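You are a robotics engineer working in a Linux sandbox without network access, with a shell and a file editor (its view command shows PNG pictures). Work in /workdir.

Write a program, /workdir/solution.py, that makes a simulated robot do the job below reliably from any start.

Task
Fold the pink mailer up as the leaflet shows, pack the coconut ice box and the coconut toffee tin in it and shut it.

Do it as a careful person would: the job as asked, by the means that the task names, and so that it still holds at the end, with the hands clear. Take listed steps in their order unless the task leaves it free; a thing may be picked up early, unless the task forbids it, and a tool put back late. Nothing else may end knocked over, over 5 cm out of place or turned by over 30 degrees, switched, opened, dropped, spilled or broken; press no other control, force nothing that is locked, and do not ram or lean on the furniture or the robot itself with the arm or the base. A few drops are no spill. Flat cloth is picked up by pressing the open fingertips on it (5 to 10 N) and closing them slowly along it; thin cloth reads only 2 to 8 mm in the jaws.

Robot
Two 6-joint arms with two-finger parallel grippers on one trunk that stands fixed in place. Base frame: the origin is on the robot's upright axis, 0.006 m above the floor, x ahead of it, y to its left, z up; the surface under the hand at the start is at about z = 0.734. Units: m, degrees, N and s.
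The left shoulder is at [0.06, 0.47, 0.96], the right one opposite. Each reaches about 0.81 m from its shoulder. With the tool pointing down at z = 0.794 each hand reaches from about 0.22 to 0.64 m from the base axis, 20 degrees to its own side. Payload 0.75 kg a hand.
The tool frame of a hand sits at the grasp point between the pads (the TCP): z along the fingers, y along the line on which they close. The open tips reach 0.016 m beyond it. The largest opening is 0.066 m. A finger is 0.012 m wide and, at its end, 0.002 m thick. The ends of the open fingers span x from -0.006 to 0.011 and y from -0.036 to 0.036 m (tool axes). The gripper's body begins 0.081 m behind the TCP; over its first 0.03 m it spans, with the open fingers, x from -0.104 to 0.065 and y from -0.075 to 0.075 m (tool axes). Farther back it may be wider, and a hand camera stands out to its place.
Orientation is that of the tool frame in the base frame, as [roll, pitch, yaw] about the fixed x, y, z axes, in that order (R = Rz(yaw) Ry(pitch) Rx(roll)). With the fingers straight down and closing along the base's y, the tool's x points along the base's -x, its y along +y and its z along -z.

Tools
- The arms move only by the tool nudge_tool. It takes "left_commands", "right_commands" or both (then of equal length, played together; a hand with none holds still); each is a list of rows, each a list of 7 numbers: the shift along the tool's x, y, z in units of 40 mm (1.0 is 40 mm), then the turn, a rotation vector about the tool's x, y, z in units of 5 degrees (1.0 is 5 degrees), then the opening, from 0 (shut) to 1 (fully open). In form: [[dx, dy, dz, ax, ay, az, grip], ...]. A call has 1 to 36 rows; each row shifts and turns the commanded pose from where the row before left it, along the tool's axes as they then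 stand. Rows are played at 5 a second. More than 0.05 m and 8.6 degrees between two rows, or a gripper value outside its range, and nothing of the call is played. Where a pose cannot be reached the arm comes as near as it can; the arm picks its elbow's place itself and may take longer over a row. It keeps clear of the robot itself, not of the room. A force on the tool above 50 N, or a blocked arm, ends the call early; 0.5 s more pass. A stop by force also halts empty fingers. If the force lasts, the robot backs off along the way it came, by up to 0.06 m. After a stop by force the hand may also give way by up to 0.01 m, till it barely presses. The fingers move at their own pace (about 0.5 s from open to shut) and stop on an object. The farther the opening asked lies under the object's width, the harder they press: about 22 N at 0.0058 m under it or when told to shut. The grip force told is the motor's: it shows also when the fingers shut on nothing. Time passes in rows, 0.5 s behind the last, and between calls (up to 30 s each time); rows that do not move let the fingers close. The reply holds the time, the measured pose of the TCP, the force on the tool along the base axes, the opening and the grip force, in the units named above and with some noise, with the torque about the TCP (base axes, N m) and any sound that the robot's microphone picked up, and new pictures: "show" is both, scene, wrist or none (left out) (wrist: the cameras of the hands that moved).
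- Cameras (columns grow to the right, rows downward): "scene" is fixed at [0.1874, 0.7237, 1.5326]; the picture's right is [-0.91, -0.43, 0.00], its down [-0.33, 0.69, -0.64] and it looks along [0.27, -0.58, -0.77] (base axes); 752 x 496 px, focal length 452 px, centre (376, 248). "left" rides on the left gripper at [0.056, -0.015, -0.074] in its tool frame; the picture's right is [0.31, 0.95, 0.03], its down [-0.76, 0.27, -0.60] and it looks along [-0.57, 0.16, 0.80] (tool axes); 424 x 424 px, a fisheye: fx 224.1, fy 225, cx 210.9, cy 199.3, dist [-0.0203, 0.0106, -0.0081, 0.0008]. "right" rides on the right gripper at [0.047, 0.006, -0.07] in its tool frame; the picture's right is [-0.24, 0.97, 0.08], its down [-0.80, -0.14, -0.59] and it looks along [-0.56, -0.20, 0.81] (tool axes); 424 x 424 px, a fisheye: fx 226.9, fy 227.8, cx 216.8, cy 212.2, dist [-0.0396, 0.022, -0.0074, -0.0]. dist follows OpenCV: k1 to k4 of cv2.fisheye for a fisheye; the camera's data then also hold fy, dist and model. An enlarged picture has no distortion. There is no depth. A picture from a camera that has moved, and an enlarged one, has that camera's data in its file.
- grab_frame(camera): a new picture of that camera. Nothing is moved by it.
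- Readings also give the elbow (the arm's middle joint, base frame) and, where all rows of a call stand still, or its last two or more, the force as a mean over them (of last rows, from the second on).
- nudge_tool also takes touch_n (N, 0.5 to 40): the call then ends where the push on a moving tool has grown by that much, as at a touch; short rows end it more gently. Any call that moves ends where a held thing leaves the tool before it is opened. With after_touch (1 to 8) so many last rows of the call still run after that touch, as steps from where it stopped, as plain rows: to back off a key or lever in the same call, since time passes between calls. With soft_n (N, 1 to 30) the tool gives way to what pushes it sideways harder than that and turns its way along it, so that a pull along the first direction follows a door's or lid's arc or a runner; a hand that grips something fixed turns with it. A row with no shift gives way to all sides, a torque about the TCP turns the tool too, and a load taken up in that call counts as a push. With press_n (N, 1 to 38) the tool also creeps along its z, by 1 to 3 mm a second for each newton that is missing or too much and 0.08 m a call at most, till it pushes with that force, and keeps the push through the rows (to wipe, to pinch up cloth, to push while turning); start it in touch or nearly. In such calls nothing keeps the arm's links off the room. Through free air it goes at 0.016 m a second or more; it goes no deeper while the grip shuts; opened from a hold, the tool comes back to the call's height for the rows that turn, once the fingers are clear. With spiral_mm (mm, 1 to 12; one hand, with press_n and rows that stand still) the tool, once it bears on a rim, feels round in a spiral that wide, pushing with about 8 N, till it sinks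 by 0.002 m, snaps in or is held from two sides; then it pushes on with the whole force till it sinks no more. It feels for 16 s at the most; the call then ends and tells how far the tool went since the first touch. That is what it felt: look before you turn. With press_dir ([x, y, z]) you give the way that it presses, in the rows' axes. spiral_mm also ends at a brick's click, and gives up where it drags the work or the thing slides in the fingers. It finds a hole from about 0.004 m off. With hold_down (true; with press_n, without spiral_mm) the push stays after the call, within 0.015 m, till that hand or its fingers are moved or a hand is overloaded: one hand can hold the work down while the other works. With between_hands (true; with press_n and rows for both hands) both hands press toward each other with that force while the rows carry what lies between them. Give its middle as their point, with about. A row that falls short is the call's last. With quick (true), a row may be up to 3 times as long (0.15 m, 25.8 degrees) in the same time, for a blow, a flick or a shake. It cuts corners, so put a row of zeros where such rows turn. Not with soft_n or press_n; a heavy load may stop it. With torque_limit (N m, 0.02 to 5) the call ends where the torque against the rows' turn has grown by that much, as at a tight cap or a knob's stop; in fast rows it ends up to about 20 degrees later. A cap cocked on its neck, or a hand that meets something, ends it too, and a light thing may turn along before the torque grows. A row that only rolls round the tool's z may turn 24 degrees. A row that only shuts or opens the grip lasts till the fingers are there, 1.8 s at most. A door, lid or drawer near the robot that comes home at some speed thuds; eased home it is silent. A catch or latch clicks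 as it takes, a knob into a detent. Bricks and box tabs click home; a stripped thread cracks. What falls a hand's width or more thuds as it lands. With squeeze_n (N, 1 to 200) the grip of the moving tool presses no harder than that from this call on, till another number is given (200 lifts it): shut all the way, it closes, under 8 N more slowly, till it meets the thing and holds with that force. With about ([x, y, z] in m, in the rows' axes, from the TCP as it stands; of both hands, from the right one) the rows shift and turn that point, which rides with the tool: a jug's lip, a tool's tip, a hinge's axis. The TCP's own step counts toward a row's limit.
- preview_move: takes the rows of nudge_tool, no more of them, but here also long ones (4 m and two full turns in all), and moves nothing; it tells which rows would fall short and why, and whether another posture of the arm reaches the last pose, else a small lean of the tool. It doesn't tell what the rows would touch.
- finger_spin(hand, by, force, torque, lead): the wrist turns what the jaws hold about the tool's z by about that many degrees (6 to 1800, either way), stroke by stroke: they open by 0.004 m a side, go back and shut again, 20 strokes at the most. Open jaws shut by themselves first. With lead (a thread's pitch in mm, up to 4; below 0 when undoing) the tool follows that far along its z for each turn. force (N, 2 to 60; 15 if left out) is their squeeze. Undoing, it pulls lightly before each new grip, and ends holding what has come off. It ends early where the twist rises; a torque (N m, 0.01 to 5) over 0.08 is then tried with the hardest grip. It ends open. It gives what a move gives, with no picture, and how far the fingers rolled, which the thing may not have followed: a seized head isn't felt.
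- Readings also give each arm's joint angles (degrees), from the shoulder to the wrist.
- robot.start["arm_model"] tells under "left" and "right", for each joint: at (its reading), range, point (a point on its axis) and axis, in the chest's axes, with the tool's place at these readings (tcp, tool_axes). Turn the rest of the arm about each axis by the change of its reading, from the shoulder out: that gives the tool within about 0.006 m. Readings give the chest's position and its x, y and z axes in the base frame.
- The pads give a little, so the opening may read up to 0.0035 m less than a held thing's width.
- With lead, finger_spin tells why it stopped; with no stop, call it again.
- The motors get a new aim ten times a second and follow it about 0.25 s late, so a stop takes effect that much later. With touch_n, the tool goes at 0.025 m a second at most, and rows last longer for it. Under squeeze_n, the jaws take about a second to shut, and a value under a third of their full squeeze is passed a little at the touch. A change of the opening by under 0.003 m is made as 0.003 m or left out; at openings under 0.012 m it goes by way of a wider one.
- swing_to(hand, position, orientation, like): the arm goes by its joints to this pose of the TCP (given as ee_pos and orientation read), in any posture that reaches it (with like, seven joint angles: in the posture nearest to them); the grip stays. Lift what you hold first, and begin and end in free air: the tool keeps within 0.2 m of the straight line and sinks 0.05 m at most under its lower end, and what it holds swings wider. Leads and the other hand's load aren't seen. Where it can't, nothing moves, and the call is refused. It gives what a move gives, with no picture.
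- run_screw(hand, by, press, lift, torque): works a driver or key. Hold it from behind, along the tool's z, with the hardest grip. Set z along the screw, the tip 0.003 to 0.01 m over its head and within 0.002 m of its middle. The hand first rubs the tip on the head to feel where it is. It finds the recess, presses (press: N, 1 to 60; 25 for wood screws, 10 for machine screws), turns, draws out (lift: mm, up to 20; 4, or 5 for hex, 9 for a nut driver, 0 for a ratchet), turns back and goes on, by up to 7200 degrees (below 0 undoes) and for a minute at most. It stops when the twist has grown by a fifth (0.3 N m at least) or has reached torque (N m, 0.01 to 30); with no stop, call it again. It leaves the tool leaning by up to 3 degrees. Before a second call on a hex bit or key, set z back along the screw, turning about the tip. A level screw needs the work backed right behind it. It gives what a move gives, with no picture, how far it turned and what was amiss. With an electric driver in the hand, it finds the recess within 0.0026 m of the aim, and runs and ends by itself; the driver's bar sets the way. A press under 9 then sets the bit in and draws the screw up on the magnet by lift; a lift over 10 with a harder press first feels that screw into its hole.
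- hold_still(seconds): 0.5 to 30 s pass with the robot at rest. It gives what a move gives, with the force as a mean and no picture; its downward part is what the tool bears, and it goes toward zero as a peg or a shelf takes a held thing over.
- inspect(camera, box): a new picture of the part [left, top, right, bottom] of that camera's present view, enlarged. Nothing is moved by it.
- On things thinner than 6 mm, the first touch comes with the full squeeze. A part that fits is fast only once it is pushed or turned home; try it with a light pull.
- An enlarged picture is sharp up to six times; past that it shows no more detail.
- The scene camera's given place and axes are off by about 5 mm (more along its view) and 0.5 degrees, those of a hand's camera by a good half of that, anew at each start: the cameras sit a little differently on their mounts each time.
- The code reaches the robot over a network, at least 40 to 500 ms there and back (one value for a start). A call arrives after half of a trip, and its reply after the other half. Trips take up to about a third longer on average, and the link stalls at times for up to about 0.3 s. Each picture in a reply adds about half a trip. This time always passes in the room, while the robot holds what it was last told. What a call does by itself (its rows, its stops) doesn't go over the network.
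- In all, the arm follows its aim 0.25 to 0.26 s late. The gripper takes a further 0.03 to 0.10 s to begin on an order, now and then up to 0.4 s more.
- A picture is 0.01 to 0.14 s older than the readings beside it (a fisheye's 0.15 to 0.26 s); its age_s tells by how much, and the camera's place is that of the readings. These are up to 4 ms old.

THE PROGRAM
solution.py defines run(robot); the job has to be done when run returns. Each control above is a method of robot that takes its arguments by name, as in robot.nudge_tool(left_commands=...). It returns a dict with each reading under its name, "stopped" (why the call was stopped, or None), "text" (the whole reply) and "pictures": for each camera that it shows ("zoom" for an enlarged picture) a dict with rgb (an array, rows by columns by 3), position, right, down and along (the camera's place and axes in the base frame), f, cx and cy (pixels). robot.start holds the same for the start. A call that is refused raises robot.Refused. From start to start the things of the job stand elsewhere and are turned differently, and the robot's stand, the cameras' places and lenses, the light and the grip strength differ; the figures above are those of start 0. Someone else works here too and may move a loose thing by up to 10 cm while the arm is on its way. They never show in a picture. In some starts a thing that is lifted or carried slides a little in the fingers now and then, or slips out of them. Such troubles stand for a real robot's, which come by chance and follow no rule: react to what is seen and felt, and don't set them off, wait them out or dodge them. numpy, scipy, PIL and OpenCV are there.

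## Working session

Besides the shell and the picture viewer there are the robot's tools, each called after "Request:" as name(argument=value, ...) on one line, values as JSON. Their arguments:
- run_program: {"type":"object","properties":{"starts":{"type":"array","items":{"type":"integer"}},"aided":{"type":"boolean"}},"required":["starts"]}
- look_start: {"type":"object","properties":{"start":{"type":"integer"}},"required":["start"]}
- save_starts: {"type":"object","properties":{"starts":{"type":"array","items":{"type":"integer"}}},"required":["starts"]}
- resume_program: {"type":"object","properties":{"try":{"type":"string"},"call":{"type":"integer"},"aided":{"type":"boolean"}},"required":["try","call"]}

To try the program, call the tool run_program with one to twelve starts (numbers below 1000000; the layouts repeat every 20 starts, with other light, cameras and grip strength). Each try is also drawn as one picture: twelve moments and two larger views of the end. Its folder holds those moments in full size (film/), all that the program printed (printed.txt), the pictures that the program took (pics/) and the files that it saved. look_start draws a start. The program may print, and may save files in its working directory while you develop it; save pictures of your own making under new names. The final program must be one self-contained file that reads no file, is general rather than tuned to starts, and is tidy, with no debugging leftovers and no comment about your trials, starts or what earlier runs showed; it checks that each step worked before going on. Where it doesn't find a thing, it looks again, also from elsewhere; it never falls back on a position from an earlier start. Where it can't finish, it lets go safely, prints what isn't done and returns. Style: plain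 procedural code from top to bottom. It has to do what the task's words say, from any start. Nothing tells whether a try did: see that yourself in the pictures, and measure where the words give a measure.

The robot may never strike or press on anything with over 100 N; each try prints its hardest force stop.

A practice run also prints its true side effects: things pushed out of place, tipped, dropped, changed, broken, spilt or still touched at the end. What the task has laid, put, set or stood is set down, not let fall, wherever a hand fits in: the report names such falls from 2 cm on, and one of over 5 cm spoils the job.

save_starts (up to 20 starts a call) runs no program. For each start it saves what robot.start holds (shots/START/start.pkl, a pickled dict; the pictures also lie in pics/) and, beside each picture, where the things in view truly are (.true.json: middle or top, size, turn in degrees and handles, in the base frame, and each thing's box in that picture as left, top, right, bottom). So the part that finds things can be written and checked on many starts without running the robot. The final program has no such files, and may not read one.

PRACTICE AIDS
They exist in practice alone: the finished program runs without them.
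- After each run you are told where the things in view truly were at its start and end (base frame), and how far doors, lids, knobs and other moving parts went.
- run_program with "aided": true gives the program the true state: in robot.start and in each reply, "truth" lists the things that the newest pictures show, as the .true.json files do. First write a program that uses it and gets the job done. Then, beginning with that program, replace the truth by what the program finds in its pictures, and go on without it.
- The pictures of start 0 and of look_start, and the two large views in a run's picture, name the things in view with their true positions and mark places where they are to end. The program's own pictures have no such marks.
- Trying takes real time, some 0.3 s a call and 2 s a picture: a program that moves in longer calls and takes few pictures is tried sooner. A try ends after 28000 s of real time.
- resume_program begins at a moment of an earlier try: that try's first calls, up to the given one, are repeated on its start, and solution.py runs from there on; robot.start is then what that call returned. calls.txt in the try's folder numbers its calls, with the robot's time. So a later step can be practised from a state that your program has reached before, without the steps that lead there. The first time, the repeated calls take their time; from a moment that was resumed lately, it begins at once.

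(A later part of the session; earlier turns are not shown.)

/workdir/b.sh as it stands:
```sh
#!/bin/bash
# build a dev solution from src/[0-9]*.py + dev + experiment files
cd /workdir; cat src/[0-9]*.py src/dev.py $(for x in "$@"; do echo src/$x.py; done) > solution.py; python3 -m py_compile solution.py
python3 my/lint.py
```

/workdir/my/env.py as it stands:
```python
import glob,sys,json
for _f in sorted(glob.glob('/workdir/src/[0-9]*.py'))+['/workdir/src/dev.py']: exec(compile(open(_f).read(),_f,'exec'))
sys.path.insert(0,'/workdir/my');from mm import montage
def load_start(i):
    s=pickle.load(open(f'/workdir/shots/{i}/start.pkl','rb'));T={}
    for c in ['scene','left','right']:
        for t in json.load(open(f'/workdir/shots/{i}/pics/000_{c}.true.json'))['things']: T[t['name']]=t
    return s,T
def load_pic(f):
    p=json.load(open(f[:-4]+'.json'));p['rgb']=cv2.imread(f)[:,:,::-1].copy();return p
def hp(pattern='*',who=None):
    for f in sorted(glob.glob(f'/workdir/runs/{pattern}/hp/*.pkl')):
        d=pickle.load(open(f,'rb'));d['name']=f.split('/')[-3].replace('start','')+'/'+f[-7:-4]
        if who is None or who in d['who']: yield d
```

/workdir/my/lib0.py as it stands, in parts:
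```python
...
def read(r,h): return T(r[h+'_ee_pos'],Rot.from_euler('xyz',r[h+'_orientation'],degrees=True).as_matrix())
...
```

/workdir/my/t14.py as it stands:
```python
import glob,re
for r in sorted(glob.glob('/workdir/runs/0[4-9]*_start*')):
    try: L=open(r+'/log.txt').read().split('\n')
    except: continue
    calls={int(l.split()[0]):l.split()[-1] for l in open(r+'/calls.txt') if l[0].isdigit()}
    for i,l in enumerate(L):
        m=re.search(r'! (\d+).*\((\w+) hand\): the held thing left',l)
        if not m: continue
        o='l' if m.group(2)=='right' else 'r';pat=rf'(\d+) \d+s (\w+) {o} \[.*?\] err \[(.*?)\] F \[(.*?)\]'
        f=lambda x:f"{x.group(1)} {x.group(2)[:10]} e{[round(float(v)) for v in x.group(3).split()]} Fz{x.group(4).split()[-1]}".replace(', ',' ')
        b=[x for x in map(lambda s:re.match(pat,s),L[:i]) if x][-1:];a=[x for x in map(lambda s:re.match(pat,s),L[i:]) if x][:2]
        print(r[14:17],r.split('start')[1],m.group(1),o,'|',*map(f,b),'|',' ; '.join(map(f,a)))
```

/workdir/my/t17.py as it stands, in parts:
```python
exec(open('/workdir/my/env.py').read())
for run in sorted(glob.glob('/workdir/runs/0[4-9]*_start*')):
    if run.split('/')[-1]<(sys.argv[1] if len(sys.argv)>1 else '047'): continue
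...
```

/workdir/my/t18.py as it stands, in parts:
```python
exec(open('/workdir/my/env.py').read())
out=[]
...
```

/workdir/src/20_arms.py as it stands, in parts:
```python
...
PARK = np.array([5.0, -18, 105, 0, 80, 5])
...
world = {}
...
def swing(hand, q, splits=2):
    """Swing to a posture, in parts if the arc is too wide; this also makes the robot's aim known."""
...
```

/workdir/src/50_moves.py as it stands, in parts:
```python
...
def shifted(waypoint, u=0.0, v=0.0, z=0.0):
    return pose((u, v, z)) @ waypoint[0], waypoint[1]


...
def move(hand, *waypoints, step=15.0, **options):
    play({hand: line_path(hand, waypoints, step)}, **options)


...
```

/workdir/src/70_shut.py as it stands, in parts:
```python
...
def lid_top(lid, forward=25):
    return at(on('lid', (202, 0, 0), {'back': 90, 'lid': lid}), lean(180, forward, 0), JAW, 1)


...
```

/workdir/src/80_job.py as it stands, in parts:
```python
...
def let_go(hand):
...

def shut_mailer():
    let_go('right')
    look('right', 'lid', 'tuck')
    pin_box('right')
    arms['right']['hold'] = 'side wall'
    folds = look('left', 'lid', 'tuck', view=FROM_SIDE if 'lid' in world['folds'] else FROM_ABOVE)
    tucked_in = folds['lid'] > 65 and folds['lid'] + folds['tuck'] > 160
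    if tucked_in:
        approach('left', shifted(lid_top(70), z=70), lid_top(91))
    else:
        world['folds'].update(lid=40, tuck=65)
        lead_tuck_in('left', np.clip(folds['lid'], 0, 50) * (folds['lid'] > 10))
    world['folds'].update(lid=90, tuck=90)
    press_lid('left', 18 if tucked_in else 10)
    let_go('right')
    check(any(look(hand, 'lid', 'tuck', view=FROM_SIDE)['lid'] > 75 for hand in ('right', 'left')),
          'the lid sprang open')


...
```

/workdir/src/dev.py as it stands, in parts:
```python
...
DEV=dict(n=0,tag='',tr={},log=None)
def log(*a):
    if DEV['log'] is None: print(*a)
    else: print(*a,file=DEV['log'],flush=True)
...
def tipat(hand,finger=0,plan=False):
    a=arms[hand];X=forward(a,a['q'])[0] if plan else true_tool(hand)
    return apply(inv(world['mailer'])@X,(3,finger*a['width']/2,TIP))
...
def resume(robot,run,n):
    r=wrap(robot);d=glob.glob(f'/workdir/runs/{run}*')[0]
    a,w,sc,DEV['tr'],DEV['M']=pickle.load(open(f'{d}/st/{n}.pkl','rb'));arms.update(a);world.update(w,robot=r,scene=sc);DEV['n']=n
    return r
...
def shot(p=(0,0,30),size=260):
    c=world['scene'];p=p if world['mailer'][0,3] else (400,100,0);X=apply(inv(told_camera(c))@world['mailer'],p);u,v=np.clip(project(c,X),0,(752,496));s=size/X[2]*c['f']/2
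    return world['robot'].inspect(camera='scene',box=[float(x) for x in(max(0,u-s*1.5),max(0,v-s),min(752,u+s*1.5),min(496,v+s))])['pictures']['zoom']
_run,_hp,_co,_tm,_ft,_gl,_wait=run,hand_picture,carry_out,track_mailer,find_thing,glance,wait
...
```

Request:
run_program(starts=[104,105,106,107,108,109], aided=true)

```text
start 104: the program ran to its end; ended at 1025 s after 541 calls; force stops 0; side effects: none; picture: runs/085_start104/film.png
truly, at the start (base frame, m): pink mailer middle [0.318, 0.199, 0.74], turned -71.0 degrees; coconut ice box middle [0.446, -0.172, 0.752], turned -95.0 degrees; pink mailer inside top [0.322, 0.2, 0.741], turned -71.0 degrees; coconut toffee tin middle [0.357, -0.174, 0.751], turned -47.0 degrees; pink mailer back wall middle [0.401, 0.227, 0.74], turned to -0.0 degrees (shut 90.0, open 0.0); pink mailer right back ear middle [0.433, 0.127, 0.74], turned to 0.0 degrees (shut 90.0, open 0.0); pink mailer right outer wall middle [0.354, 0.09, 0.74], turned to -0.0 degrees (shut 90.0, open 0.0); pink mailer left back ear middle [0.367, 0.326, 0.74], turned to 0.0 degrees (shut 90.0, open 0.0); pink mailer front wall middle [0.235, 0.171, 0.74], turned to 0.0 degrees (shut 90.0, open 0.0); pink mailer lid middle [0.483, 0.255, 0.74], turned to -0.0 degrees (shut 90.0, open 0.0); pink mailer left outer wall middle [0.281, 0.308, 0.74], turned to -0.0 degrees (shut 90.0, open 0.0); pink mailer right wall top middle [0.366, 0.057, 0.74], turned to 0.0 degrees (shut 90.0, open 0.0); pink mailer right lid wing middle [0.514, 0.165, 0.74], turned to 0.0 degrees (shut 90.0, open 0.0); pink mailer right front ear middle [0.269, 0.072, 0.74], turned to -0.0 degrees (shut 90.0, open 0.0); pink mailer left wall top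 middle [0.27, 0.341, 0.74], turned to 0.0 degrees (shut 90.0, open 0.0); pink mailer left lid wing middle [0.453, 0.345, 0.74], turned to 0.0 degrees (shut 90.0, open 0.0)
truly, at the end (base frame, m): pink mailer middle [0.393, 0.089, 0.74], turned -84.0 degrees; coconut ice box middle [0.395, 0.12, 0.751], turned -170.0 degrees; pink mailer inside top [0.397, 0.089, 0.741], turned -84.0 degrees; coconut toffee tin middle [0.402, 0.057, 0.75], turned -79.0 degrees; pink mailer left wall top middle [0.385, 0.168, 0.803], turned to 90.3 degrees (shut 90.0, open 0.0); pink mailer left outer wall middle [0.384, 0.172, 0.772], turned to 89.6 degrees (shut 90.0, open 0.0); pink mailer left lid wing middle [0.387, 0.161, 0.778], turned to 89.4 degrees (shut 90.0, open 0.0); pink mailer left inner wall middle [0.385, 0.165, 0.772], turned to 89.0 degrees (shut 90.0, open 0.0); black sweets tray middle [0.401, -0.175, 0.744], turned -74.0 degrees; mailer leaflet middle [0.707, 0.32, 0.871], turned -79.0 degrees
truly, parts that move: pink mailer back wall turns from 90 (shut) to 0 (open) degrees: -0 at the start, -0.2 to 145.8 on the way, 91.1 at the end; pink mailer right back ear turns from 90 (shut) to 0 (open) degrees: 0 at the start, -22 to 155.3 on the way, 89.5 at the end; pink mailer right outer wall turns from 90 (shut) to 0 (open) degrees: -0 at the start, -4.5 to 90.4 on the way, 89.6 at the end; pink mailer left back ear turns from 90 (shut) to 0 (open) degrees: 0 at the start, -36.2 to 155.7 on the way, 89.5 at the end; pink mailer front wall turns from 90 (shut) to 0 (open) degrees: 0 at the start, 0 to 147.6 on the way, 89.3 at the end; pink mailer lid turns from 90 (shut) to 0 (open) degrees: -0 at the start, -1.2 to 91.3 on the way, 91.3 at the end; pink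 mailer left outer wall turns from 90 (shut) to 0 (open) degrees: -0 at the start, -0 to 90.4 on the way, 89.6 at the end; pink mailer right wall top turns from 90 (shut) to 0 (open) degrees: 0 at the start, -0.1 to 98.8 on the way, 90.2 at the end
The mailer is folded, packed and shut.

start 105: the program ran to its end; ended at 1005 s after 535 calls; force stops 0; side effects: none; picture: runs/085_start105/film.png
truly, at the start (base frame, m): pink mailer middle [0.321, 0.121, 0.733], turned -90.0 degrees; coconut ice box middle [0.491, -0.234, 0.745], turned 20.0 degrees; pink mailer inside top [0.325, 0.121, 0.735], turned -90.0 degrees; coconut toffee tin middle [0.456, -0.139, 0.745], turned -170.0 degrees; black sweets tray middle [0.487, -0.172, 0.738], turned -167.0 degrees; pink mailer right inner wall middle [0.32, -0.063, 0.733], turned to 0.0 degrees (shut 90.0, open 0.0); pink mailer right wall top middle [0.32, -0.029, 0.733], turned to 0.0 degrees (shut 90.0, open 0.0); pink mailer left outer wall middle [0.321, 0.236, 0.733], turned to -0.0 degrees (shut 90.0, open 0.0); pink mailer front wall middle [0.233, 0.122, 0.733], turned to 0.0 degrees (shut 90.0, open 0.0); pink mailer back wall middle [0.409, 0.121, 0.733], turned to -0.0 degrees (shut 90.0, open 0.0); pink mailer right back ear middle [0.407, 0.016, 0.733], turned to 0.0 degrees (shut 90.0, open 0.0); pink mailer left front ear middle [0.234, 0.227, 0.733], turned to -0.0 degrees (shut 90.0, open 0.0); pink mailer left back ear middle [0.408, 0.226, 0.733], turned to 0.0 degrees (shut 90.0, open 0.0); pink mailer left wall top middle [0.321, 0.271, 0.733], turned to 0.0 degrees (shut 90.0, open 0.0); pink mailer right outer wall middle [0.32, 0.006, 0.733], turned to -0.0 degrees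 (shut 90.0, open 0.0); pink mailer right lid wing middle [0.495, 0.025, 0.733], turned to 0.0 degrees (shut 90.0, open 0.0)
truly, at the end (base frame, m): pink mailer middle [0.377, 0.077, 0.733], turned -85.0 degrees; coconut ice box middle [0.382, 0.109, 0.744], turned -173.0 degrees; pink mailer inside top [0.381, 0.077, 0.735], turned -85.0 degrees; coconut toffee tin middle [0.389, 0.046, 0.744], turned 98.0 degrees; pink mailer left wall top middle [0.37, 0.157, 0.796], turned to 92.3 degrees (shut 90.0, open 0.0); pink mailer left outer wall middle [0.37, 0.16, 0.765], turned to 89.6 degrees (shut 90.0, open 0.0); pink mailer left lid wing middle [0.372, 0.149, 0.771], turned to 89.0 degrees (shut 90.0, open 0.0); pink mailer left inner wall middle [0.37, 0.153, 0.765], turned to 87.0 degrees (shut 90.0, open 0.0)
truly, parts that move: pink mailer right inner wall turns from 90 (shut) to 0 (open) degrees: 0 at the start, 0 to 112.7 on the way, 86.6 at the end; pink mailer right wall top turns from 90 (shut) to 0 (open) degrees: 0 at the start, -0.2 to 99 on the way, 92.8 at the end; pink mailer left outer wall turns from 90 (shut) to 0 (open) degrees: -0 at the start, -0 to 90.4 on the way, 89.6 at the end; pink mailer front wall turns from 90 (shut) to 0 (open) degrees: 0 at the start, 0 to 148.2 on the way, 89.3 at the end; pink mailer back wall turns from 90 (shut) to 0 (open) degrees: -0 at the start, -0.2 to 147.4 on the way, 91.1 at the end; pink mailer right back ear turns from 90 (shut) to 0 (open) degrees: 0 at the start, -26.8 to 161 on the way, 89.5 at the end; pink mailer left front ear turns from 90 (shut) to 0 (open) degrees: -0 at the start, -39.5 to 159.8 on the way, 89.5 at the end; pink mailer left back ear turns from 90 (shut) to 0 (open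) degrees: 0 at the start, -36.9 to 156.6 on the way, 89.5 at the end
The mailer is folded, packed and shut.

start 106: the program ran to its end; ended at 1190 s after 558 calls; force stops 0; side effects: none; picture: runs/085_start106/film.png
truly, at the start (base frame, m): pink mailer middle [0.385, 0.248, 0.748], turned -92.0 degrees; coconut ice box middle [0.538, -0.087, 0.761], turned -14.0 degrees; pink mailer inside top [0.389, 0.248, 0.75], turned -92.0 degrees; coconut toffee tin middle [0.46, -0.032, 0.76], turned 105.0 degrees; pink mailer left outer wall middle [0.389, 0.363, 0.748], turned to -0.0 degrees (shut 90.0, open 0.0); pink mailer left front ear middle [0.302, 0.357, 0.748], turned to -0.0 degrees (shut 90.0, open 0.0); pink mailer front wall middle [0.297, 0.252, 0.748], turned to 0.0 degrees (shut 90.0, open 0.0); pink mailer left wall top middle [0.391, 0.398, 0.748], turned to 0.0 degrees (shut 90.0, open 0.0); pink mailer right inner wall middle [0.377, 0.064, 0.748], turned to 0.0 degrees (shut 90.0, open 0.0); pink mailer left back ear middle [0.475, 0.35, 0.748], turned to 0.0 degrees (shut 90.0, open 0.0); pink mailer back wall middle [0.473, 0.245, 0.748], turned to -0.0 degrees (shut 90.0, open 0.0); pink mailer left inner wall middle [0.392, 0.432, 0.748], turned to 0.0 degrees (shut 90.0, open 0.0); pink mailer right wall top middle [0.379, 0.099, 0.748], turned to 0.0 degrees (shut 90.0, open 0.0); pink mailer right front ear middle [0.294, 0.147, 0.748], turned to -0.0 degrees (shut 90.0, open 0.0); pink mailer right outer wall middle [0.38, 0.134, 0.748], turned to -0.0 degrees (shut 90.0, open 0.0); pink mailer right back ear middle [0.467, 0.14, 0.748], turned to 0.0 degrees (shut 90.0, open 0.0)
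truly, at the end (base frame, m): pink mailer middle [0.389, 0.119, 0.748], turned -84.0 degrees; coconut ice box middle [0.391, 0.153, 0.759], turned 13.0 degrees; pink mailer inside top [0.393, 0.119, 0.75], turned -84.0 degrees; coconut toffee tin middle [0.397, 0.084, 0.759], turned -12.0 degrees; pink mailer left wall top middle [0.381, 0.198, 0.811], turned to 90.2 degrees (shut 90.0, open 0.0); pink mailer left outer wall middle [0.38, 0.202, 0.78], turned to 89.6 degrees (shut 90.0, open 0.0); pink mailer left lid wing middle [0.381, 0.189, 0.789], turned to 91.8 degrees (shut 90.0, open 0.0); pink mailer lid middle [0.39, 0.119, 0.812], turned to 88.2 degrees (shut 90.0, open 0.0); pink mailer tuck flap middle [0.336, 0.113, 0.785], turned to 91.4 degrees (shut 90.0, open 0.0)
truly, parts that move: pink mailer left outer wall turns from 90 (shut) to 0 (open) degrees: -0 at the start, -0 to 90.4 on the way, 89.6 at the end; pink mailer left front ear turns from 90 (shut) to 0 (open) degrees: -0 at the start, -35.3 to 162.3 on the way, 89.5 at the end; pink mailer front wall turns from 90 (shut) to 0 (open) degrees: 0 at the start, 0 to 144.2 on the way, 89.3 at the end; pink mailer left wall top turns from 90 (shut) to 0 (open) degrees: 0 at the start, 0 to 93.3 on the way, 90.2 at the end; pink mailer right inner wall turns from 90 (shut) to 0 (open) degrees: 0 at the start, 0 to 109.5 on the way, 87.7 at the end; pink mailer left back ear turns from 90 (shut) to 0 (open) degrees: 0 at the start, -35.2 to 157.8 on the way, 89.5 at the end; pink mailer back wall turns from 90 (shut) to 0 (open) degrees: -0 at the start, -0.2 to 145.7 on the way, 90.9 at the end; pink mailer left inner wall turns from 90 (shut) to 0 (open) degrees: 0 at the start, 0 to 112.8 on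 the way, 89.2 at the end
The mailer is folded, packed and shut.

start 107: the program ran to its end; ended at 1113 s after 534 calls; force stops 0; side effects: none; picture: runs/085_start107/film.png
truly, at the start (base frame, m): pink mailer middle [0.362, 0.169, 0.746], turned -92.0 degrees; coconut ice box middle [0.444, -0.171, 0.757], turned -141.0 degrees; pink mailer inside top [0.366, 0.168, 0.747], turned -92.0 degrees; coconut toffee tin middle [0.485, -0.241, 0.757], turned -122.0 degrees; pink mailer front wall middle [0.275, 0.172, 0.746], turned to 0.0 degrees (shut 90.0, open 0.0); pink mailer right outer wall middle [0.358, 0.054, 0.746], turned to -0.0 degrees (shut 90.0, open 0.0); pink mailer right front ear middle [0.271, 0.067, 0.746], turned to -0.0 degrees (shut 90.0, open 0.0); pink mailer right wall top middle [0.356, 0.019, 0.746], turned to 0.0 degrees (shut 90.0, open 0.0); pink mailer back wall middle [0.45, 0.165, 0.746], turned to -0.0 degrees (shut 90.0, open 0.0); pink mailer right back ear middle [0.445, 0.06, 0.746], turned to 0.0 degrees (shut 90.0, open 0.0); pink mailer right inner wall middle [0.355, -0.015, 0.746], turned to 0.0 degrees (shut 90.0, open 0.0); black sweets tray middle [0.449, -0.218, 0.75], turned 27.0 degrees; pink mailer left front ear middle [0.28, 0.277, 0.746], turned to -0.0 degrees (shut 90.0, open 0.0); pink mailer left outer wall middle [0.367, 0.283, 0.746], turned to -0.0 degrees (shut 90.0, open 0.0); pink mailer left back ear middle [0.453, 0.27, 0.746], turned to 0.0 degrees (shut 90.0, open 0.0); pink mailer left wall top middle [0.368, 0.318, 0.746], turned to 0.0 degrees (shut 90.0, open 0.0)
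truly, at the end (base frame, m): pink mailer middle [0.393, 0.074, 0.746], turned -86.0 degrees; coconut ice box middle [0.397, 0.107, 0.756], turned 7.0 degrees; pink mailer inside top [0.397, 0.074, 0.747], turned -86.0 degrees; coconut toffee tin middle [0.4, 0.041, 0.756], turned -95.0 degrees; pink mailer left wall top middle [0.388, 0.154, 0.809], turned to 92.2 degrees (shut 90.0, open 0.0); pink mailer left outer wall middle [0.388, 0.157, 0.777], turned to 89.6 degrees (shut 90.0, open 0.0); pink mailer left lid wing middle [0.389, 0.146, 0.783], turned to 89.5 degrees (shut 90.0, open 0.0); black sweets tray middle [0.449, -0.218, 0.75], turned 27.0 degrees; pink mailer left inner wall middle [0.388, 0.15, 0.777], turned to 87.1 degrees (shut 90.0, open 0.0)
truly, parts that move: pink mailer front wall turns from 90 (shut) to 0 (open) degrees: 0 at the start, 0 to 147.8 on the way, 89.4 at the end; pink mailer right outer wall turns from 90 (shut) to 0 (open) degrees: -0 at the start, -9.2 to 90.5 on the way, 89.6 at the end; pink mailer right front ear turns from 90 (shut) to 0 (open) degrees: -0 at the start, -27.1 to 163.4 on the way, 89.5 at the end; pink mailer right wall top turns from 90 (shut) to 0 (open) degrees: 0 at the start, -0.2 to 98.7 on the way, 92.9 at the end; pink mailer back wall turns from 90 (shut) to 0 (open) degrees: -0 at the start, -0.2 to 147 on the way, 91 at the end; pink mailer right back ear turns from 90 (shut) to 0 (open) degrees: 0 at the start, -25.6 to 159.9 on the way, 89.5 at the end; pink mailer right inner wall turns from 90 (shut) to 0 (open) degrees: 0 at the start, 0 to 112.3 on the way, 86.4 at the end; pink mailer left front ear turns from 90 (shut) to 0 (open) degrees: -0 at the start, -38.9 to 161.4 on the way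, 89.5 at the end
The mailer is folded, packed and shut.

start 108: the program ran to its end; ended at 1187 s after 580 calls; force stops 0; side effects: none; picture: runs/085_start108/film.png
truly, at the start (base frame, m): pink mailer middle [0.352, 0.136, 0.734], turned -121.0 degrees; coconut ice box middle [0.358, -0.223, 0.747], turned 90.0 degrees; pink mailer inside top [0.355, 0.134, 0.736], turned -121.0 degrees; coconut toffee tin middle [0.429, -0.244, 0.746], turned 128.0 degrees; black sweets tray middle [0.399, -0.221, 0.739], turned 74.0 degrees; pink mailer right outer wall middle [0.292, 0.038, 0.734], turned to -0.0 degrees (shut 90.0, open 0.0); pink mailer front wall middle [0.277, 0.182, 0.734], turned to 0.0 degrees (shut 90.0, open 0.0); pink mailer back wall middle [0.427, 0.09, 0.734], turned to -0.0 degrees (shut 90.0, open 0.0); pink mailer right front ear middle [0.223, 0.092, 0.734], turned to -0.0 degrees (shut 90.0, open 0.0); pink mailer right back ear middle [0.371, 0.001, 0.734], turned to 0.0 degrees (shut 90.0, open 0.0); pink mailer right wall top middle [0.274, 0.008, 0.734], turned to 0.0 degrees (shut 90.0, open 0.0); pink mailer left outer wall middle [0.412, 0.234, 0.734], turned to -0.0 degrees (shut 90.0, open 0.0); pink mailer right inner wall middle [0.256, -0.021, 0.734], turned to 0.0 degrees (shut 90.0, open 0.0); pink mailer left front ear middle [0.333, 0.271, 0.734], turned to -0.0 degrees (shut 90.0, open 0.0); pink mailer right lid wing middle [0.451, -0.036, 0.734], turned to 0.0 degrees (shut 90.0, open 0.0); pink mailer left back ear middle [0.481, 0.181, 0.734], turned to 0.0 degrees (shut 90.0, open 0.0)
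truly, at the end (base frame, m): pink mailer middle [0.395, 0.083, 0.734], turned -85.0 degrees; coconut ice box middle [0.397, 0.114, 0.746], turned 9.0 degrees; pink mailer inside top [0.399, 0.084, 0.736], turned -85.0 degrees; coconut toffee tin middle [0.402, 0.048, 0.745], turned 172.0 degrees; pink mailer left wall top middle [0.388, 0.163, 0.797], turned to 91.7 degrees (shut 90.0, open 0.0); black sweets tray middle [0.399, -0.221, 0.739], turned 74.0 degrees; pink mailer left outer wall middle [0.388, 0.167, 0.766], turned to 89.6 degrees (shut 90.0, open 0.0); pink mailer left lid wing middle [0.39, 0.156, 0.772], turned to 89.0 degrees (shut 90.0, open 0.0); pink mailer left inner wall middle [0.388, 0.16, 0.766], turned to 87.6 degrees (shut 90.0, open 0.0)
truly, parts that move: pink mailer right outer wall turns from 90 (shut) to 0 (open) degrees: -0 at the start, -8.7 to 90.4 on the way, 89.6 at the end; pink mailer front wall turns from 90 (shut) to 0 (open) degrees: 0 at the start, 0 to 147.7 on the way, 89.4 at the end; pink mailer back wall turns from 90 (shut) to 0 (open) degrees: -0 at the start, -0.2 to 147 on the way, 91 at the end; pink mailer right front ear turns from 90 (shut) to 0 (open) degrees: -0 at the start, -26.8 to 160.7 on the way, 89.6 at the end; pink mailer right back ear turns from 90 (shut) to 0 (open) degrees: 0 at the start, -25.7 to 156.6 on the way, 89.5 at the end; pink mailer right wall top turns from 90 (shut) to 0 (open) degrees: 0 at the start, 0 to 98.6 on the way, 91.3 at the end; pink mailer left outer wall turns from 90 (shut) to 0 (open) degrees: -0 at the start, -0 to 90.4 on the way, 89.6 at the end; pink mailer right inner wall turns from 90 (shut) to 0 (open) degrees: 0 at the start, -0.1 to 112.2 on the way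, 88.1 at the end
Trouble at "pack the coconut toffee tin": the toffee tin slipped out of the jaws.
The mailer is folded, packed and shut.

start 109: the program ran to its end; ended at 1192 s after 580 calls; force stops 0; side effects: none; picture: runs/085_start109/film.png
truly, at the start (base frame, m): pink mailer middle [0.362, 0.153, 0.746], turned -83.0 degrees; coconut ice box middle [0.469, -0.195, 0.758], turned -132.0 degrees; pink mailer inside top [0.366, 0.153, 0.747], turned -83.0 degrees; coconut toffee tin middle [0.411, -0.145, 0.758], turned -154.0 degrees; pink mailer front wall middle [0.275, 0.142, 0.746], turned to 0.0 degrees (shut 90.0, open 0.0); pink mailer right front ear middle [0.289, 0.038, 0.746], turned to -0.0 degrees (shut 90.0, open 0.0); pink mailer right outer wall middle [0.376, 0.038, 0.746], turned to -0.0 degrees (shut 90.0, open 0.0); pink mailer left front ear middle [0.264, 0.247, 0.746], turned to -0.0 degrees (shut 90.0, open 0.0); pink mailer right inner wall middle [0.384, -0.03, 0.746], turned to 0.0 degrees (shut 90.0, open 0.0); pink mailer right wall top middle [0.38, 0.004, 0.746], turned to 0.0 degrees (shut 90.0, open 0.0); pink mailer left outer wall middle [0.349, 0.267, 0.746], turned to -0.0 degrees (shut 90.0, open 0.0); black sweets tray middle [0.441, -0.159, 0.75], turned -154.0 degrees; pink mailer back wall middle [0.45, 0.163, 0.746], turned to -0.0 degrees (shut 90.0, open 0.0); pink mailer right back ear middle [0.461, 0.058, 0.746], turned to 0.0 degrees (shut 90.0, open 0.0); pink mailer left wall top middle [0.345, 0.301, 0.746], turned to 0.0 degrees (shut 90.0, open 0.0); pink mailer left back ear middle [0.436, 0.267, 0.746], turned to 0.0 degrees (shut 90.0, open 0.0)
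truly, at the end (base frame, m): pink mailer middle [0.392, 0.078, 0.746], turned -86.0 degrees; coconut ice box middle [0.395, 0.113, 0.758], turned -173.0 degrees; pink mailer inside top [0.396, 0.078, 0.747], turned -86.0 degrees; coconut toffee tin middle [0.401, 0.042, 0.757], turned -160.0 degrees; pink mailer left wall top middle [0.385, 0.158, 0.809], turned to 90.4 degrees (shut 90.0, open 0.0); pink mailer left outer wall middle [0.385, 0.161, 0.778], turned to 89.6 degrees (shut 90.0, open 0.0); pink mailer left lid wing middle [0.387, 0.149, 0.784], turned to 91.9 degrees (shut 90.0, open 0.0); pink mailer left inner wall middle [0.386, 0.154, 0.778], turned to 89.0 degrees (shut 90.0, open 0.0)
truly, parts that move: pink mailer front wall turns from 90 (shut) to 0 (open) degrees: 0 at the start, 0 to 146.1 on the way, 89.3 at the end; pink mailer right front ear turns from 90 (shut) to 0 (open) degrees: -0 at the start, -21 to 160.7 on the way, 89.5 at the end; pink mailer right outer wall turns from 90 (shut) to 0 (open) degrees: -0 at the start, -2.2 to 90.5 on the way, 89.6 at the end; pink mailer left front ear turns from 90 (shut) to 0 (open) degrees: -0 at the start, -36.6 to 160.6 on the way, 89.5 at the end; pink mailer right inner wall turns from 90 (shut) to 0 (open) degrees: 0 at the start, -0.1 to 108.1 on the way, 88.2 at the end; pink mailer right wall top turns from 90 (shut) to 0 (open) degrees: 0 at the start, 0 to 98.8 on the way, 91.1 at the end; pink mailer left outer wall turns from 90 (shut) to 0 (open) degrees: -0 at the start, -0 to 90.5 on the way, 89.6 at the end; pink mailer back wall turns from 90 (shut) to 0 (open) degrees: -0 at the start, -0.2 to 145.5 on the way, 91 at the end
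The mailer is folded, packed and shut.
```

```bash
cd /workdir; ./S 085; ./W 085; ./C 085; python3 my/t14.py | grep "^08[2-9]"; python3 my/t17.py 085
```

```text
== 85_start104 ['0.54'] {'shut_lid': 0} roll 4 looks 46 0 ice 7.2 30.2 4 tin 5.8 -33.7  
== 85_start105 ['0.75'] {'shut_lid': 0} roll 4 looks 46 0 ice 10.3 28.5 3 tin 7.4 -33.7  
== 85_start106 ['0.92'] {'lift_ear': 4, 'shut_lid': 0} roll 5 looks 48 0 ice 9.1 32.9 6 tin 5.1 -36.6  
== 85_start107 ['0.77'] {'shut_lid': 0} roll 4 looks 46 0 ice 6.4 30.7 4 tin 3.6 -34.2  
== 85_start108 ['1.15'] {'shut_lid': 0, 'grip_sweet': 3} roll 4 looks 47 0 ice 7.6 30.7 4 tin 4.2 -36.1  
   TROUBLE 407 RuntimeError('the toffee tin slipped out of the jaws') ['pack', 'move_sweet', 'check']
== 85_start109 ['0.98'] {'lift_ear': 6, 'shut_lid': 0} roll 4 looks 50 0 ice 7.9 30.1 6 tin 6.3 -37.9  
85 104 RW 149 v87 87 93 95 87 89 | LW 153 v89 89
85 105 RW 153 v100 90 92 94 90 | LW 151 v100 88 89
85 106 RW 157 v100 92 93 95 92 | LW 156 v100 92
85 107 RW 154 v86 86 94 97 86 89 | LW 152 v89 90
85 108 RW 151 v88 89 93 96 89 | LW 150 v100 89
85 109 RW 156 v100 92 94 95 92 | LW 156 v100 92
85_start104 cyc2 click1 T['84'] | seat click0 | cyc1 click1 T['87'] | seat click0
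85_start105 cyc1 click1 T['93'] | seat click0 | cyc1 click1 T['92'] | seat click0
85_start106 cyc2 click1 T['82'] | seat click0 | cyc1 click1 T['80'] | seat click0
85_start107 cyc1 click1 T['93'] | seat click0 | cyc1 click1 T['92'] | seat click0
85_start108 cyc2 click1 T['91'] | seat click0 | cyc1 click1 T['92'] | seat click0
85_start109 cyc1 click1 T['81'] | seat click0 | cyc1 click1 T['80'] | seat click0
085 104 285 l | 277 carry e[1 1 1] Fz2 | 286 catch_tabs e[0 0 1] Fz4 ; 302 release_fr e[-1 -1 -2] Fz-2
085 106 302 l | 298 carry e[1 2 0] Fz3 | 303 roll_side e[4 1 -1] Fz7 ; 309 catch_tabs e[2 -1 -1] Fz2
085 106 308 l | 303 roll_side e[4 1 -1] Fz7 | 309 catch_tabs e[2 -1 -1] Fz2 ; 325 release_fr e[2 1 -1] Fz-2
085 108 285 l | 277 carry e[0 1 0] Fz2 | 286 catch_tabs e[-1 -2 0] Fz3 ; 302 release_fr e[1 0 -3] Fz-2
085 108 405 l | 334 go_and_ope e[1 0 2] Fz-1 | 467 grip_front e[-1 1 0] Fz2 ; 468 grip_front e[0 0 0] Fz0
085 108 537 r | 520 grip_front e[1 2 2] Fz2 | 538 fold_wing e[3 1 2] Fz4 ; 550 release_fr e[-1 -1 -2] Fz-1
085 104 [47, 89] 56   6, 31, 4|  6, 32, 3|  5, 32, 4|  5, 31, 4  T    6,-33|  6,-33
085 105 [48, 89] 54   9, 28, 3|  9, 31, 3|  9, 31, 3|  8, 31, 2  T    8,-33|  9,-32
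085 106 [48, 90] 57   7, 31, 7|  9, 33, 6|  6, 34, 6|  6, 34, 7  T    6,-36|  4,-36
085 107 [50, 93] 55   6, 30, 4|  7, 33, 3|  6, 34, 3|  6, 33, 3  T    6,-33|  5,-33
085 108 [51, 96] 57   6, 30, 4|  5, 30, 4|  5, 31, 4|  5, 31, 4  T    4,-36|  4,-35
085 109 [50, 94] 51   6, 29, 6|  6, 35, 3|  6, 36, 4|  5, 35, 3  T    7,-37|  6,-37
```

```bash
cd /workdir; grep -A60 "STEP 20" runs/085_start106/log.txt | grep -v "go_and_open\|pin_box" | tr -s ' ' | sed -E 's/ \[[-0-9 ]*\]$//; s/L[FB]E=[0-9]+ |R[FB]E=[0-9]+ |[LR][OTI]=[0-9]+ //g' | cut -c1-130 | tail -16; for r in runs/0[7-9]*_start*; do [ -f $r/log.txt ] && grep -q "STEP 20" $r/log.txt && echo -n "${r##*start}:$(grep '^      T' $r/log.txt | grep -o 'lid=[0-9]*' | tail -1 | cut -c5-) "; done; echo; ./T 108 400 430 085 | grep -v "withdraw\|go_and" | cut -c1-120; ls runs/085_start106/film | tail -4
```

```text
528 1120s release_front_wall r [ -56.5 -143. 122.9] err [-0.5 0.2 0.4] F [ 4 3 -1] w65.5
 T 531 ([0.39, 0.118, 0.748], 6.0, 0) front=90 lid=-1 tuck=59 LW=92 RW=92
LOOK 531 [395.3 111.7 5.6] moved [-0.7 1.4 0.3] off [ 0.5 -1.2 0.7] 128 0.93 tuck=60 back=88 lid=-1
 T 538 ([0.388, 0.118, 0.748], 6.0, 0) front=90 back=90 lid=-1 tuck=59 LW=92 RW=92
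LOOK 538 [394.8 112.1 5.7] moved [-0.5 0.4 0.1] off [ 2. -0.8 0.8] 131 0.98 tuck=61 back=89 lid=-2
540 1141s lead_tuck_in l [ 56.1 0. 230.5] err [-2.8 -0.7 -0.2] F [-7 7 -3] w65.5
541 1144s lead_tuck_in l [ 38. -0. 163.1] err [-0.7 -1.7 3.8] F [ 6 -7 2] w44.1
542 1148s lead_tuck_in l [-19.4 -0. 100.1] err [-1.5 -3.5 5.6] F [-2 -2 6] w35.1
543 1150s lead_tuck_in l [-29.4 -0. 80.2] err [-0.2 -3.5 3.4] F [ 0 -3 4] w35.5
544 1153s press_lid l [-56.8 -0. 53.5] err [ 1.3 -1.2 3.1] F [-1 3 2] w65.9
545 1155s press_lid l [-58.5 5. 46.4] err [ 2.8 -4.1 6.8] F [ 0 -2 8] w65.9
 T 547 ([0.389, 0.119, 0.748], 6.0, 0) front=89 lid=91 tuck=88 LW=92 RW=92
548 1169s press_lid l [-56.8 0. 68.5] err [-1.1 -0.2 -0.5] F [-1 1 -3] w65.9
549 1172s press_lid l [-56.8 150. 143.5] err [-0.4 -1. -0.1] F [ 2 -4 0] w65.9
 T 554 ([0.389, 0.119, 0.748], 6.0, 0) LW=92 RW=92
LOOK 554 [393.8 112.8 5.7] moved [-0.9 0.8 -0. ] off [-0. -1. 0.8] 129 0.94 tuck=90 back=88 lid=90
56:91 57:91 58:91 59:91 60:91 61:91 63:86 64:92 62:91 65:91 67:91 69:91 70:91 71:91 72:91 73:91 74:91 75:91 76:91 80:91 86:91 89:91 90:91 92:91 100:91 101:91 103:91 94:91 95:91 96:91 97:91 98:91 99:91 104:91 105:91 106:91 107:91 108:92 109:91 
400 grip_sweet r [55 -305 34] e[0 1 2] F[1 1 2] w64.8
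401 grip_sweet r [55 -305 12] e[-2 0 0] F[-2 -1 2] w64.8
402 grip_sweet r [55 -305 12] e[-1 1 0] F[-3 -1 1] w55.5
403 grip_sweet r [55 -305 42] e[-2 1 -2] F[-1 -1 -4] w55.5
! 405 ['stopped in row 15 (right hand): the held thing left the tool; the commanded pose is now the measured one']
407 move_sweet r [-20 -150 60] e[-1 1 0] F[-3 -4 2] w0.0
TROUBLE 407 RuntimeError('the toffee tin slipped out of the jaws') ['pack', 'move_sweet', 'check']
STEP 16 at 416 pack the coconut toffee tin
FIND 424 tray [399. -223.3 743.4] in mailer [27.2 -279.3] turn -21 w 148.3 q 1.00
FIND 427 toffee tin [351.8 -178.5 753.9] in mailer [-16. -230.8] turn -5 w 57.4 q 1.00
08_732s.png
09_861s.png
10_1062s.png
11_1190s.png
```

View /workdir/runs/085_start106/film.png

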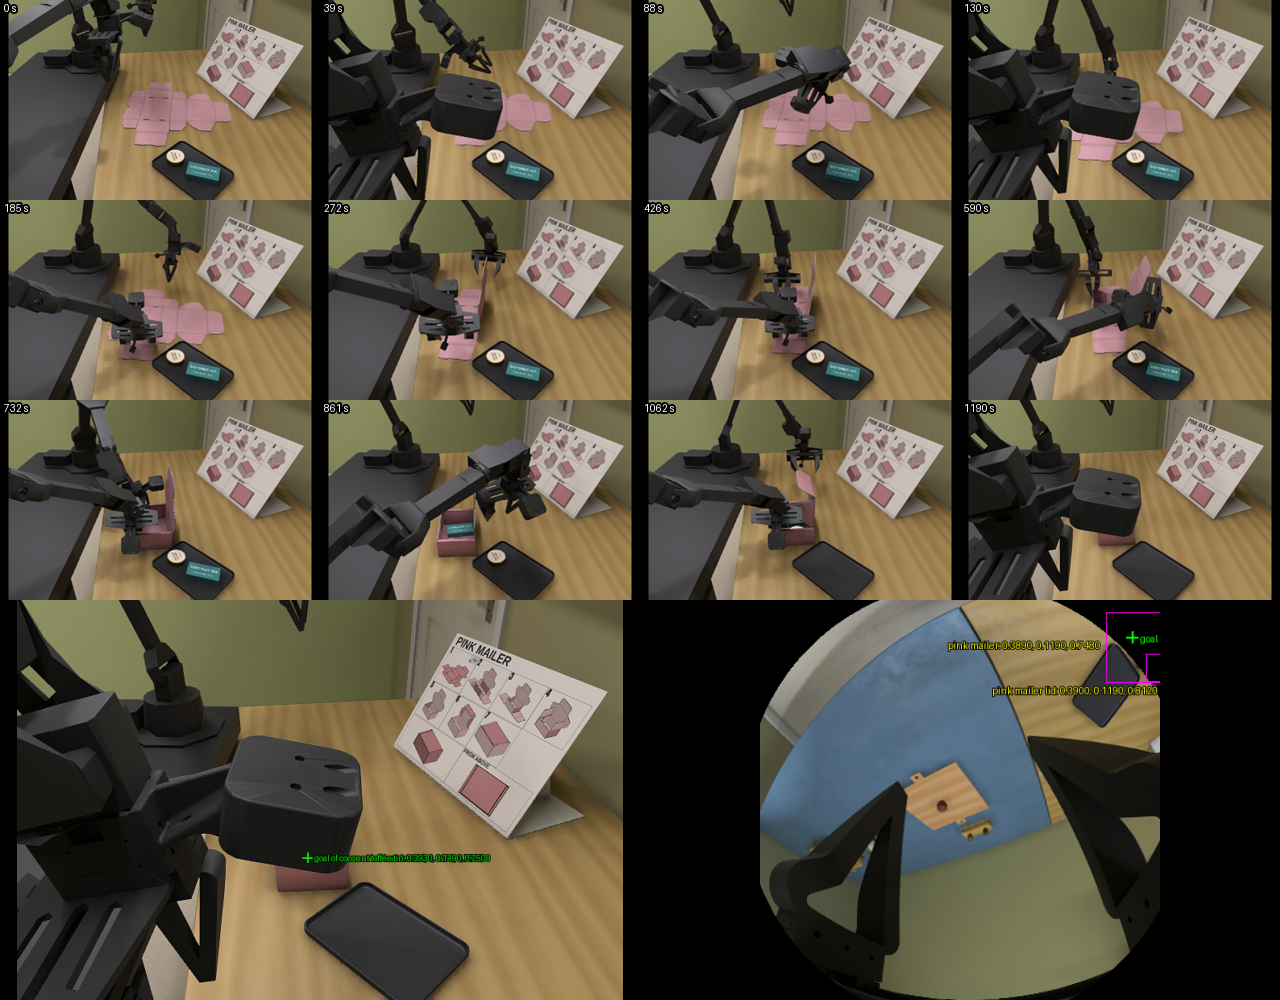

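```bash
cd /workdir; cat > my/t19.py <<'E'
exec(open('/workdir/my/env.py').read())
o=[]
for run in sorted(glob.glob('/workdir/runs/0[4-9]*_start*')):
    f=sorted(glob.glob(run+'/hp/*.pkl'))
    if not f or run.split('/')[-1]<'047': continue
    d=pickle.load(open(f[-1],'rb'))
    if 'shut_mailer' not in d['who']: continue
    z=[round(1000*(d['things'][n]['centre'][2]-d['things']['pink mailer']['centre'][2])) for n in('right lid wing','left lid wing','tuck flap') if n in d['fresh']]
    o.append(f"{run.split('start')[1]}:{z}{round(d['tr']['lid']) if 'lid' in d['fresh'] else ''} w{d['tr']['right wing']:.0f}/{d['tr']['left wing']:.0f}".replace(', ',','))
print('; '.join(o))
E
python3 my/t19.py; cat > src/x1.py <<'E'
def main(robot):
    resume(robot,'085_start106',554)
    swing('left',PARK+(-30,0,0,0,0,0))
    for k in range(6):
        shot((0,0,60),260);log('LID',world['reply']['clock'],DEV['tr']['lid'],'lid' in DEV['fresh']);_wait(4 if k<3 else 20)
E
./b.sh x1
```

```text
25:[38,38] w95/96; 27:[37,37]92 w96/97; 28:[38,38]92 w94/95; 29:[37,37] w96/95; 30:[38,38]91 w97/97; 32:[37,37] w95/94; 33:[38,38] w89/91; 35:[38,38] w89/89; 36:[38,38] w89/90; 37:[37,37] w90/89; 38:[37,37] w89/92; 39:[38,38] w90/90; 36:[121,121,176]-38 w89/89; 36:[38,38,31]91 w89/91; 40:[37,37] w90/91; 41:[38,38] w89/89; 42:[38,37] w101/89; 43:[38,38] w92/93; 44:[37,38] w90/92; 46:[45,45] w102/91; 45:[38,38] w89/90; 47:[37,37] w90/90; 49:[37,37] w89/89; 50:[38,38] w90/90; 51:[37,37] w89/92; 52:[37,37]91 w89/90; 53:[38,38] w90/91; 54:[37,37] w91/91; 55:[38,38] w90/90; 66:[38,38] w90/91; 56:[38,38] w90/91; 57:[37,37] w90/89; 58:[37,37] w89/89; 59:[38,38] w90/90; 60:[37,38] w91/90; 61:[38,38] w89/90; 63:[42,42] w90/89; 64:[37,38]92 w90/91; 62:[37,37] w90/89; 65:[38,38] w89/91; 67:[37,37] w89/89; 69:[37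,37] w89/92; 70:[38,38]91 w90/89; 71:[37,37] w91/89; 72:[37,37] w89/89; 73:[38,38] w89/91; 74:[37,37] w89/90; 75:[38,38] w89/90; 76:[38,38] w89/90; 80:[37,38] w89/89; 86:[38,38] w90/92; 89:[37,37] w90/91; 90:[38,38] w89/89; 92:[37,37] w89/92; 100:[37,38] w89/93; 101:[38,38]91 w90/89; 103:[37,38] w90/91; 94:[37,37] w89/89; 95:[38,38] w92/90; 96:[38,38] w90/92; 97:[37,37] w89/89; 98:[37,37] w89/89; 99:[38,38] w89/90; 104:[37,38] w89/89; 105:[38,38] w90/89; 106:[41,41] w92/92; 107:[37,37] w89/90; 108:[38,38] w89/89; 109:[38,38] w92/92
```

Request:
resume_program(try="085_start106", call=554, aided=true)

```text
start 106: the program ran to its end; ended at 1264 s after 13 calls; force stops 0; side effects: none; picture: runs/086_start106/film.png
truly, at the start (base frame, m): pink mailer middle [0.385, 0.248, 0.748], turned -92.0 degrees; coconut ice box middle [0.538, -0.087, 0.761], turned -14.0 degrees; pink mailer inside top [0.389, 0.248, 0.75], turned -92.0 degrees; coconut toffee tin middle [0.46, -0.032, 0.76], turned 105.0 degrees; pink mailer left outer wall middle [0.389, 0.363, 0.748], turned to -0.0 degrees (shut 90.0, open 0.0); pink mailer left front ear middle [0.302, 0.357, 0.748], turned to -0.0 degrees (shut 90.0, open 0.0); pink mailer front wall middle [0.297, 0.252, 0.748], turned to 0.0 degrees (shut 90.0, open 0.0); pink mailer left wall top middle [0.391, 0.398, 0.748], turned to 0.0 degrees (shut 90.0, open 0.0); pink mailer right inner wall middle [0.377, 0.064, 0.748], turned to 0.0 degrees (shut 90.0, open 0.0); pink mailer left back ear middle [0.475, 0.35, 0.748], turned to 0.0 degrees (shut 90.0, open 0.0); pink mailer back wall middle [0.473, 0.245, 0.748], turned to -0.0 degrees (shut 90.0, open 0.0); pink mailer left inner wall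 middle [0.392, 0.432, 0.748], turned to 0.0 degrees (shut 90.0, open 0.0); pink mailer right wall top middle [0.379, 0.099, 0.748], turned to 0.0 degrees (shut 90.0, open 0.0); pink mailer right front ear middle [0.294, 0.147, 0.748], turned to -0.0 degrees (shut 90.0, open 0.0); pink mailer right outer wall middle [0.38, 0.134, 0.748], turned to -0.0 degrees (shut 90.0, open 0.0); pink mailer right back ear middle [0.467, 0.14, 0.748], turned to 0.0 degrees (shut 90.0, open 0.0)
truly, at the end (base frame, m): pink mailer middle [0.389, 0.119, 0.748], turned -84.0 degrees; coconut ice box middle [0.391, 0.153, 0.759], turned 13.0 degrees; pink mailer inside top [0.393, 0.119, 0.75], turned -84.0 degrees; coconut toffee tin middle [0.397, 0.084, 0.759], turned -12.0 degrees; pink mailer right wall top middle [0.398, 0.039, 0.811], turned to 91.6 degrees (shut 90.0, open 0.0); pink mailer right front ear middle [0.366, 0.036, 0.779], turned to 89.8 degrees (shut 90.0, open 0.0); pink mailer right lid wing middle [0.397, 0.048, 0.789], turned to 92.1 degrees (shut 90.0, open 0.0); pink mailer right outer wall middle [0.398, 0.036, 0.78], turned to 89.6 degrees (shut 90.0, open 0.0); pink mailer right inner wall middle [0.397, 0.043, 0.78], turned to 87.7 degrees (shut 90.0, open 0.0); pink mailer right back ear middle [0.429, 0.042, 0.778], turned to 89.6 degrees (shut 90.0, open 0.0); pink mailer lid middle [0.39, 0.119, 0.812], turned to 88.2 degrees (shut 90.0, open 0.0); pink mailer tuck flap middle [0.336, 0.113, 0.785], turned to 91.4 degrees (shut 90.0, open 0.0); pink mailer front wall middle [0.333, 0.112, 0.78], turned to 89.3 degrees (shut 90.0, open 0.0); pink mailer back wall middle [0.445, 0.125, 0.78], turned to 90.9 degrees (shut 90.0, open 0.0); black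 sweets tray middle [0.509, -0.068, 0.753], turned -133.0 degrees; pink mailer left wall top middle [0.381, 0.198, 0.811], turned to 90.2 degrees (shut 90.0, open 0.0)
truly, parts that move: pink mailer left outer wall turns from 90 (shut) to 0 (open) degrees: -0 at the start, -0 to 90.4 on the way, 89.6 at the end; pink mailer left front ear turns from 90 (shut) to 0 (open) degrees: -0 at the start, -35.3 to 162.3 on the way, 89.5 at the end; pink mailer front wall turns from 90 (shut) to 0 (open) degrees: 0 at the start, 0 to 144.2 on the way, 89.3 at the end; pink mailer left wall top turns from 90 (shut) to 0 (open) degrees: 0 at the start, 0 to 93.3 on the way, 90.2 at the end; pink mailer right inner wall turns from 90 (shut) to 0 (open) degrees: 0 at the start, 0 to 109.5 on the way, 87.7 at the end; pink mailer left back ear turns from 90 (shut) to 0 (open) degrees: 0 at the start, -35.2 to 157.8 on the way, 89.5 at the end; pink mailer back wall turns from 90 (shut) to 0 (open) degrees: -0 at the start, -0.2 to 145.7 on the way, 90.9 at the end; pink mailer left inner wall turns from 90 (shut) to 0 (open) degrees: 0 at the start, 0 to 112.8 on the way, 89.2 at the end
```

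```bash
cd /workdir; grep "LID\|ABORT" runs/086_start106/log.txt; grep "      T" runs/086_start106/log.txt | tail -1; ./P 086_start106 555 600 3 400
```

```text
LID 1183.5 88.2 True
LID 1188.8 88.2 True
LID 1194.2 88.2 True
LID 1199.6 88.2 True
LID 1220.9 88.2 True
LID 1242.2 88.2 True
      T 556 ([0.389, 0.119, 0.748], 6.0, 0) front=89 back=91 lid=88 tuck=91 LT=90 RFE=90 RBE=90 RO=90 RT=92 RI=88 RW=92
[556, 558, 560, 562, 564, 566]
```

```bash
cd /workdir; cat > src/x1.py <<'E'
def see(t):
    shot((0,0,60),300);T=DEV['things']
    log('LID',t,DEV['n'],'lid' in DEV['fresh'] and DEV['tr']['lid'],[round(1000*(T[n]['centre'][2]-T['pink mailer']['centre'][2])) for n in('right lid wing','left lid wing') if n in DEV['fresh']],tipat('right'),tipat('left',1),tipat('left',-1))
def main(robot):
    resume(robot,'085_start106',547)
    home=lid_top(91,20);see('pressed')
    move('left',home,shifted(home,z=15),step=3);see('released')
    move('left',shifted(home,z=70),shifted(home,v=150,z=90),step=25);see('away')
    let_go('right');see('unpinned')
E
./b.sh x1
```

```text
(no output)
```

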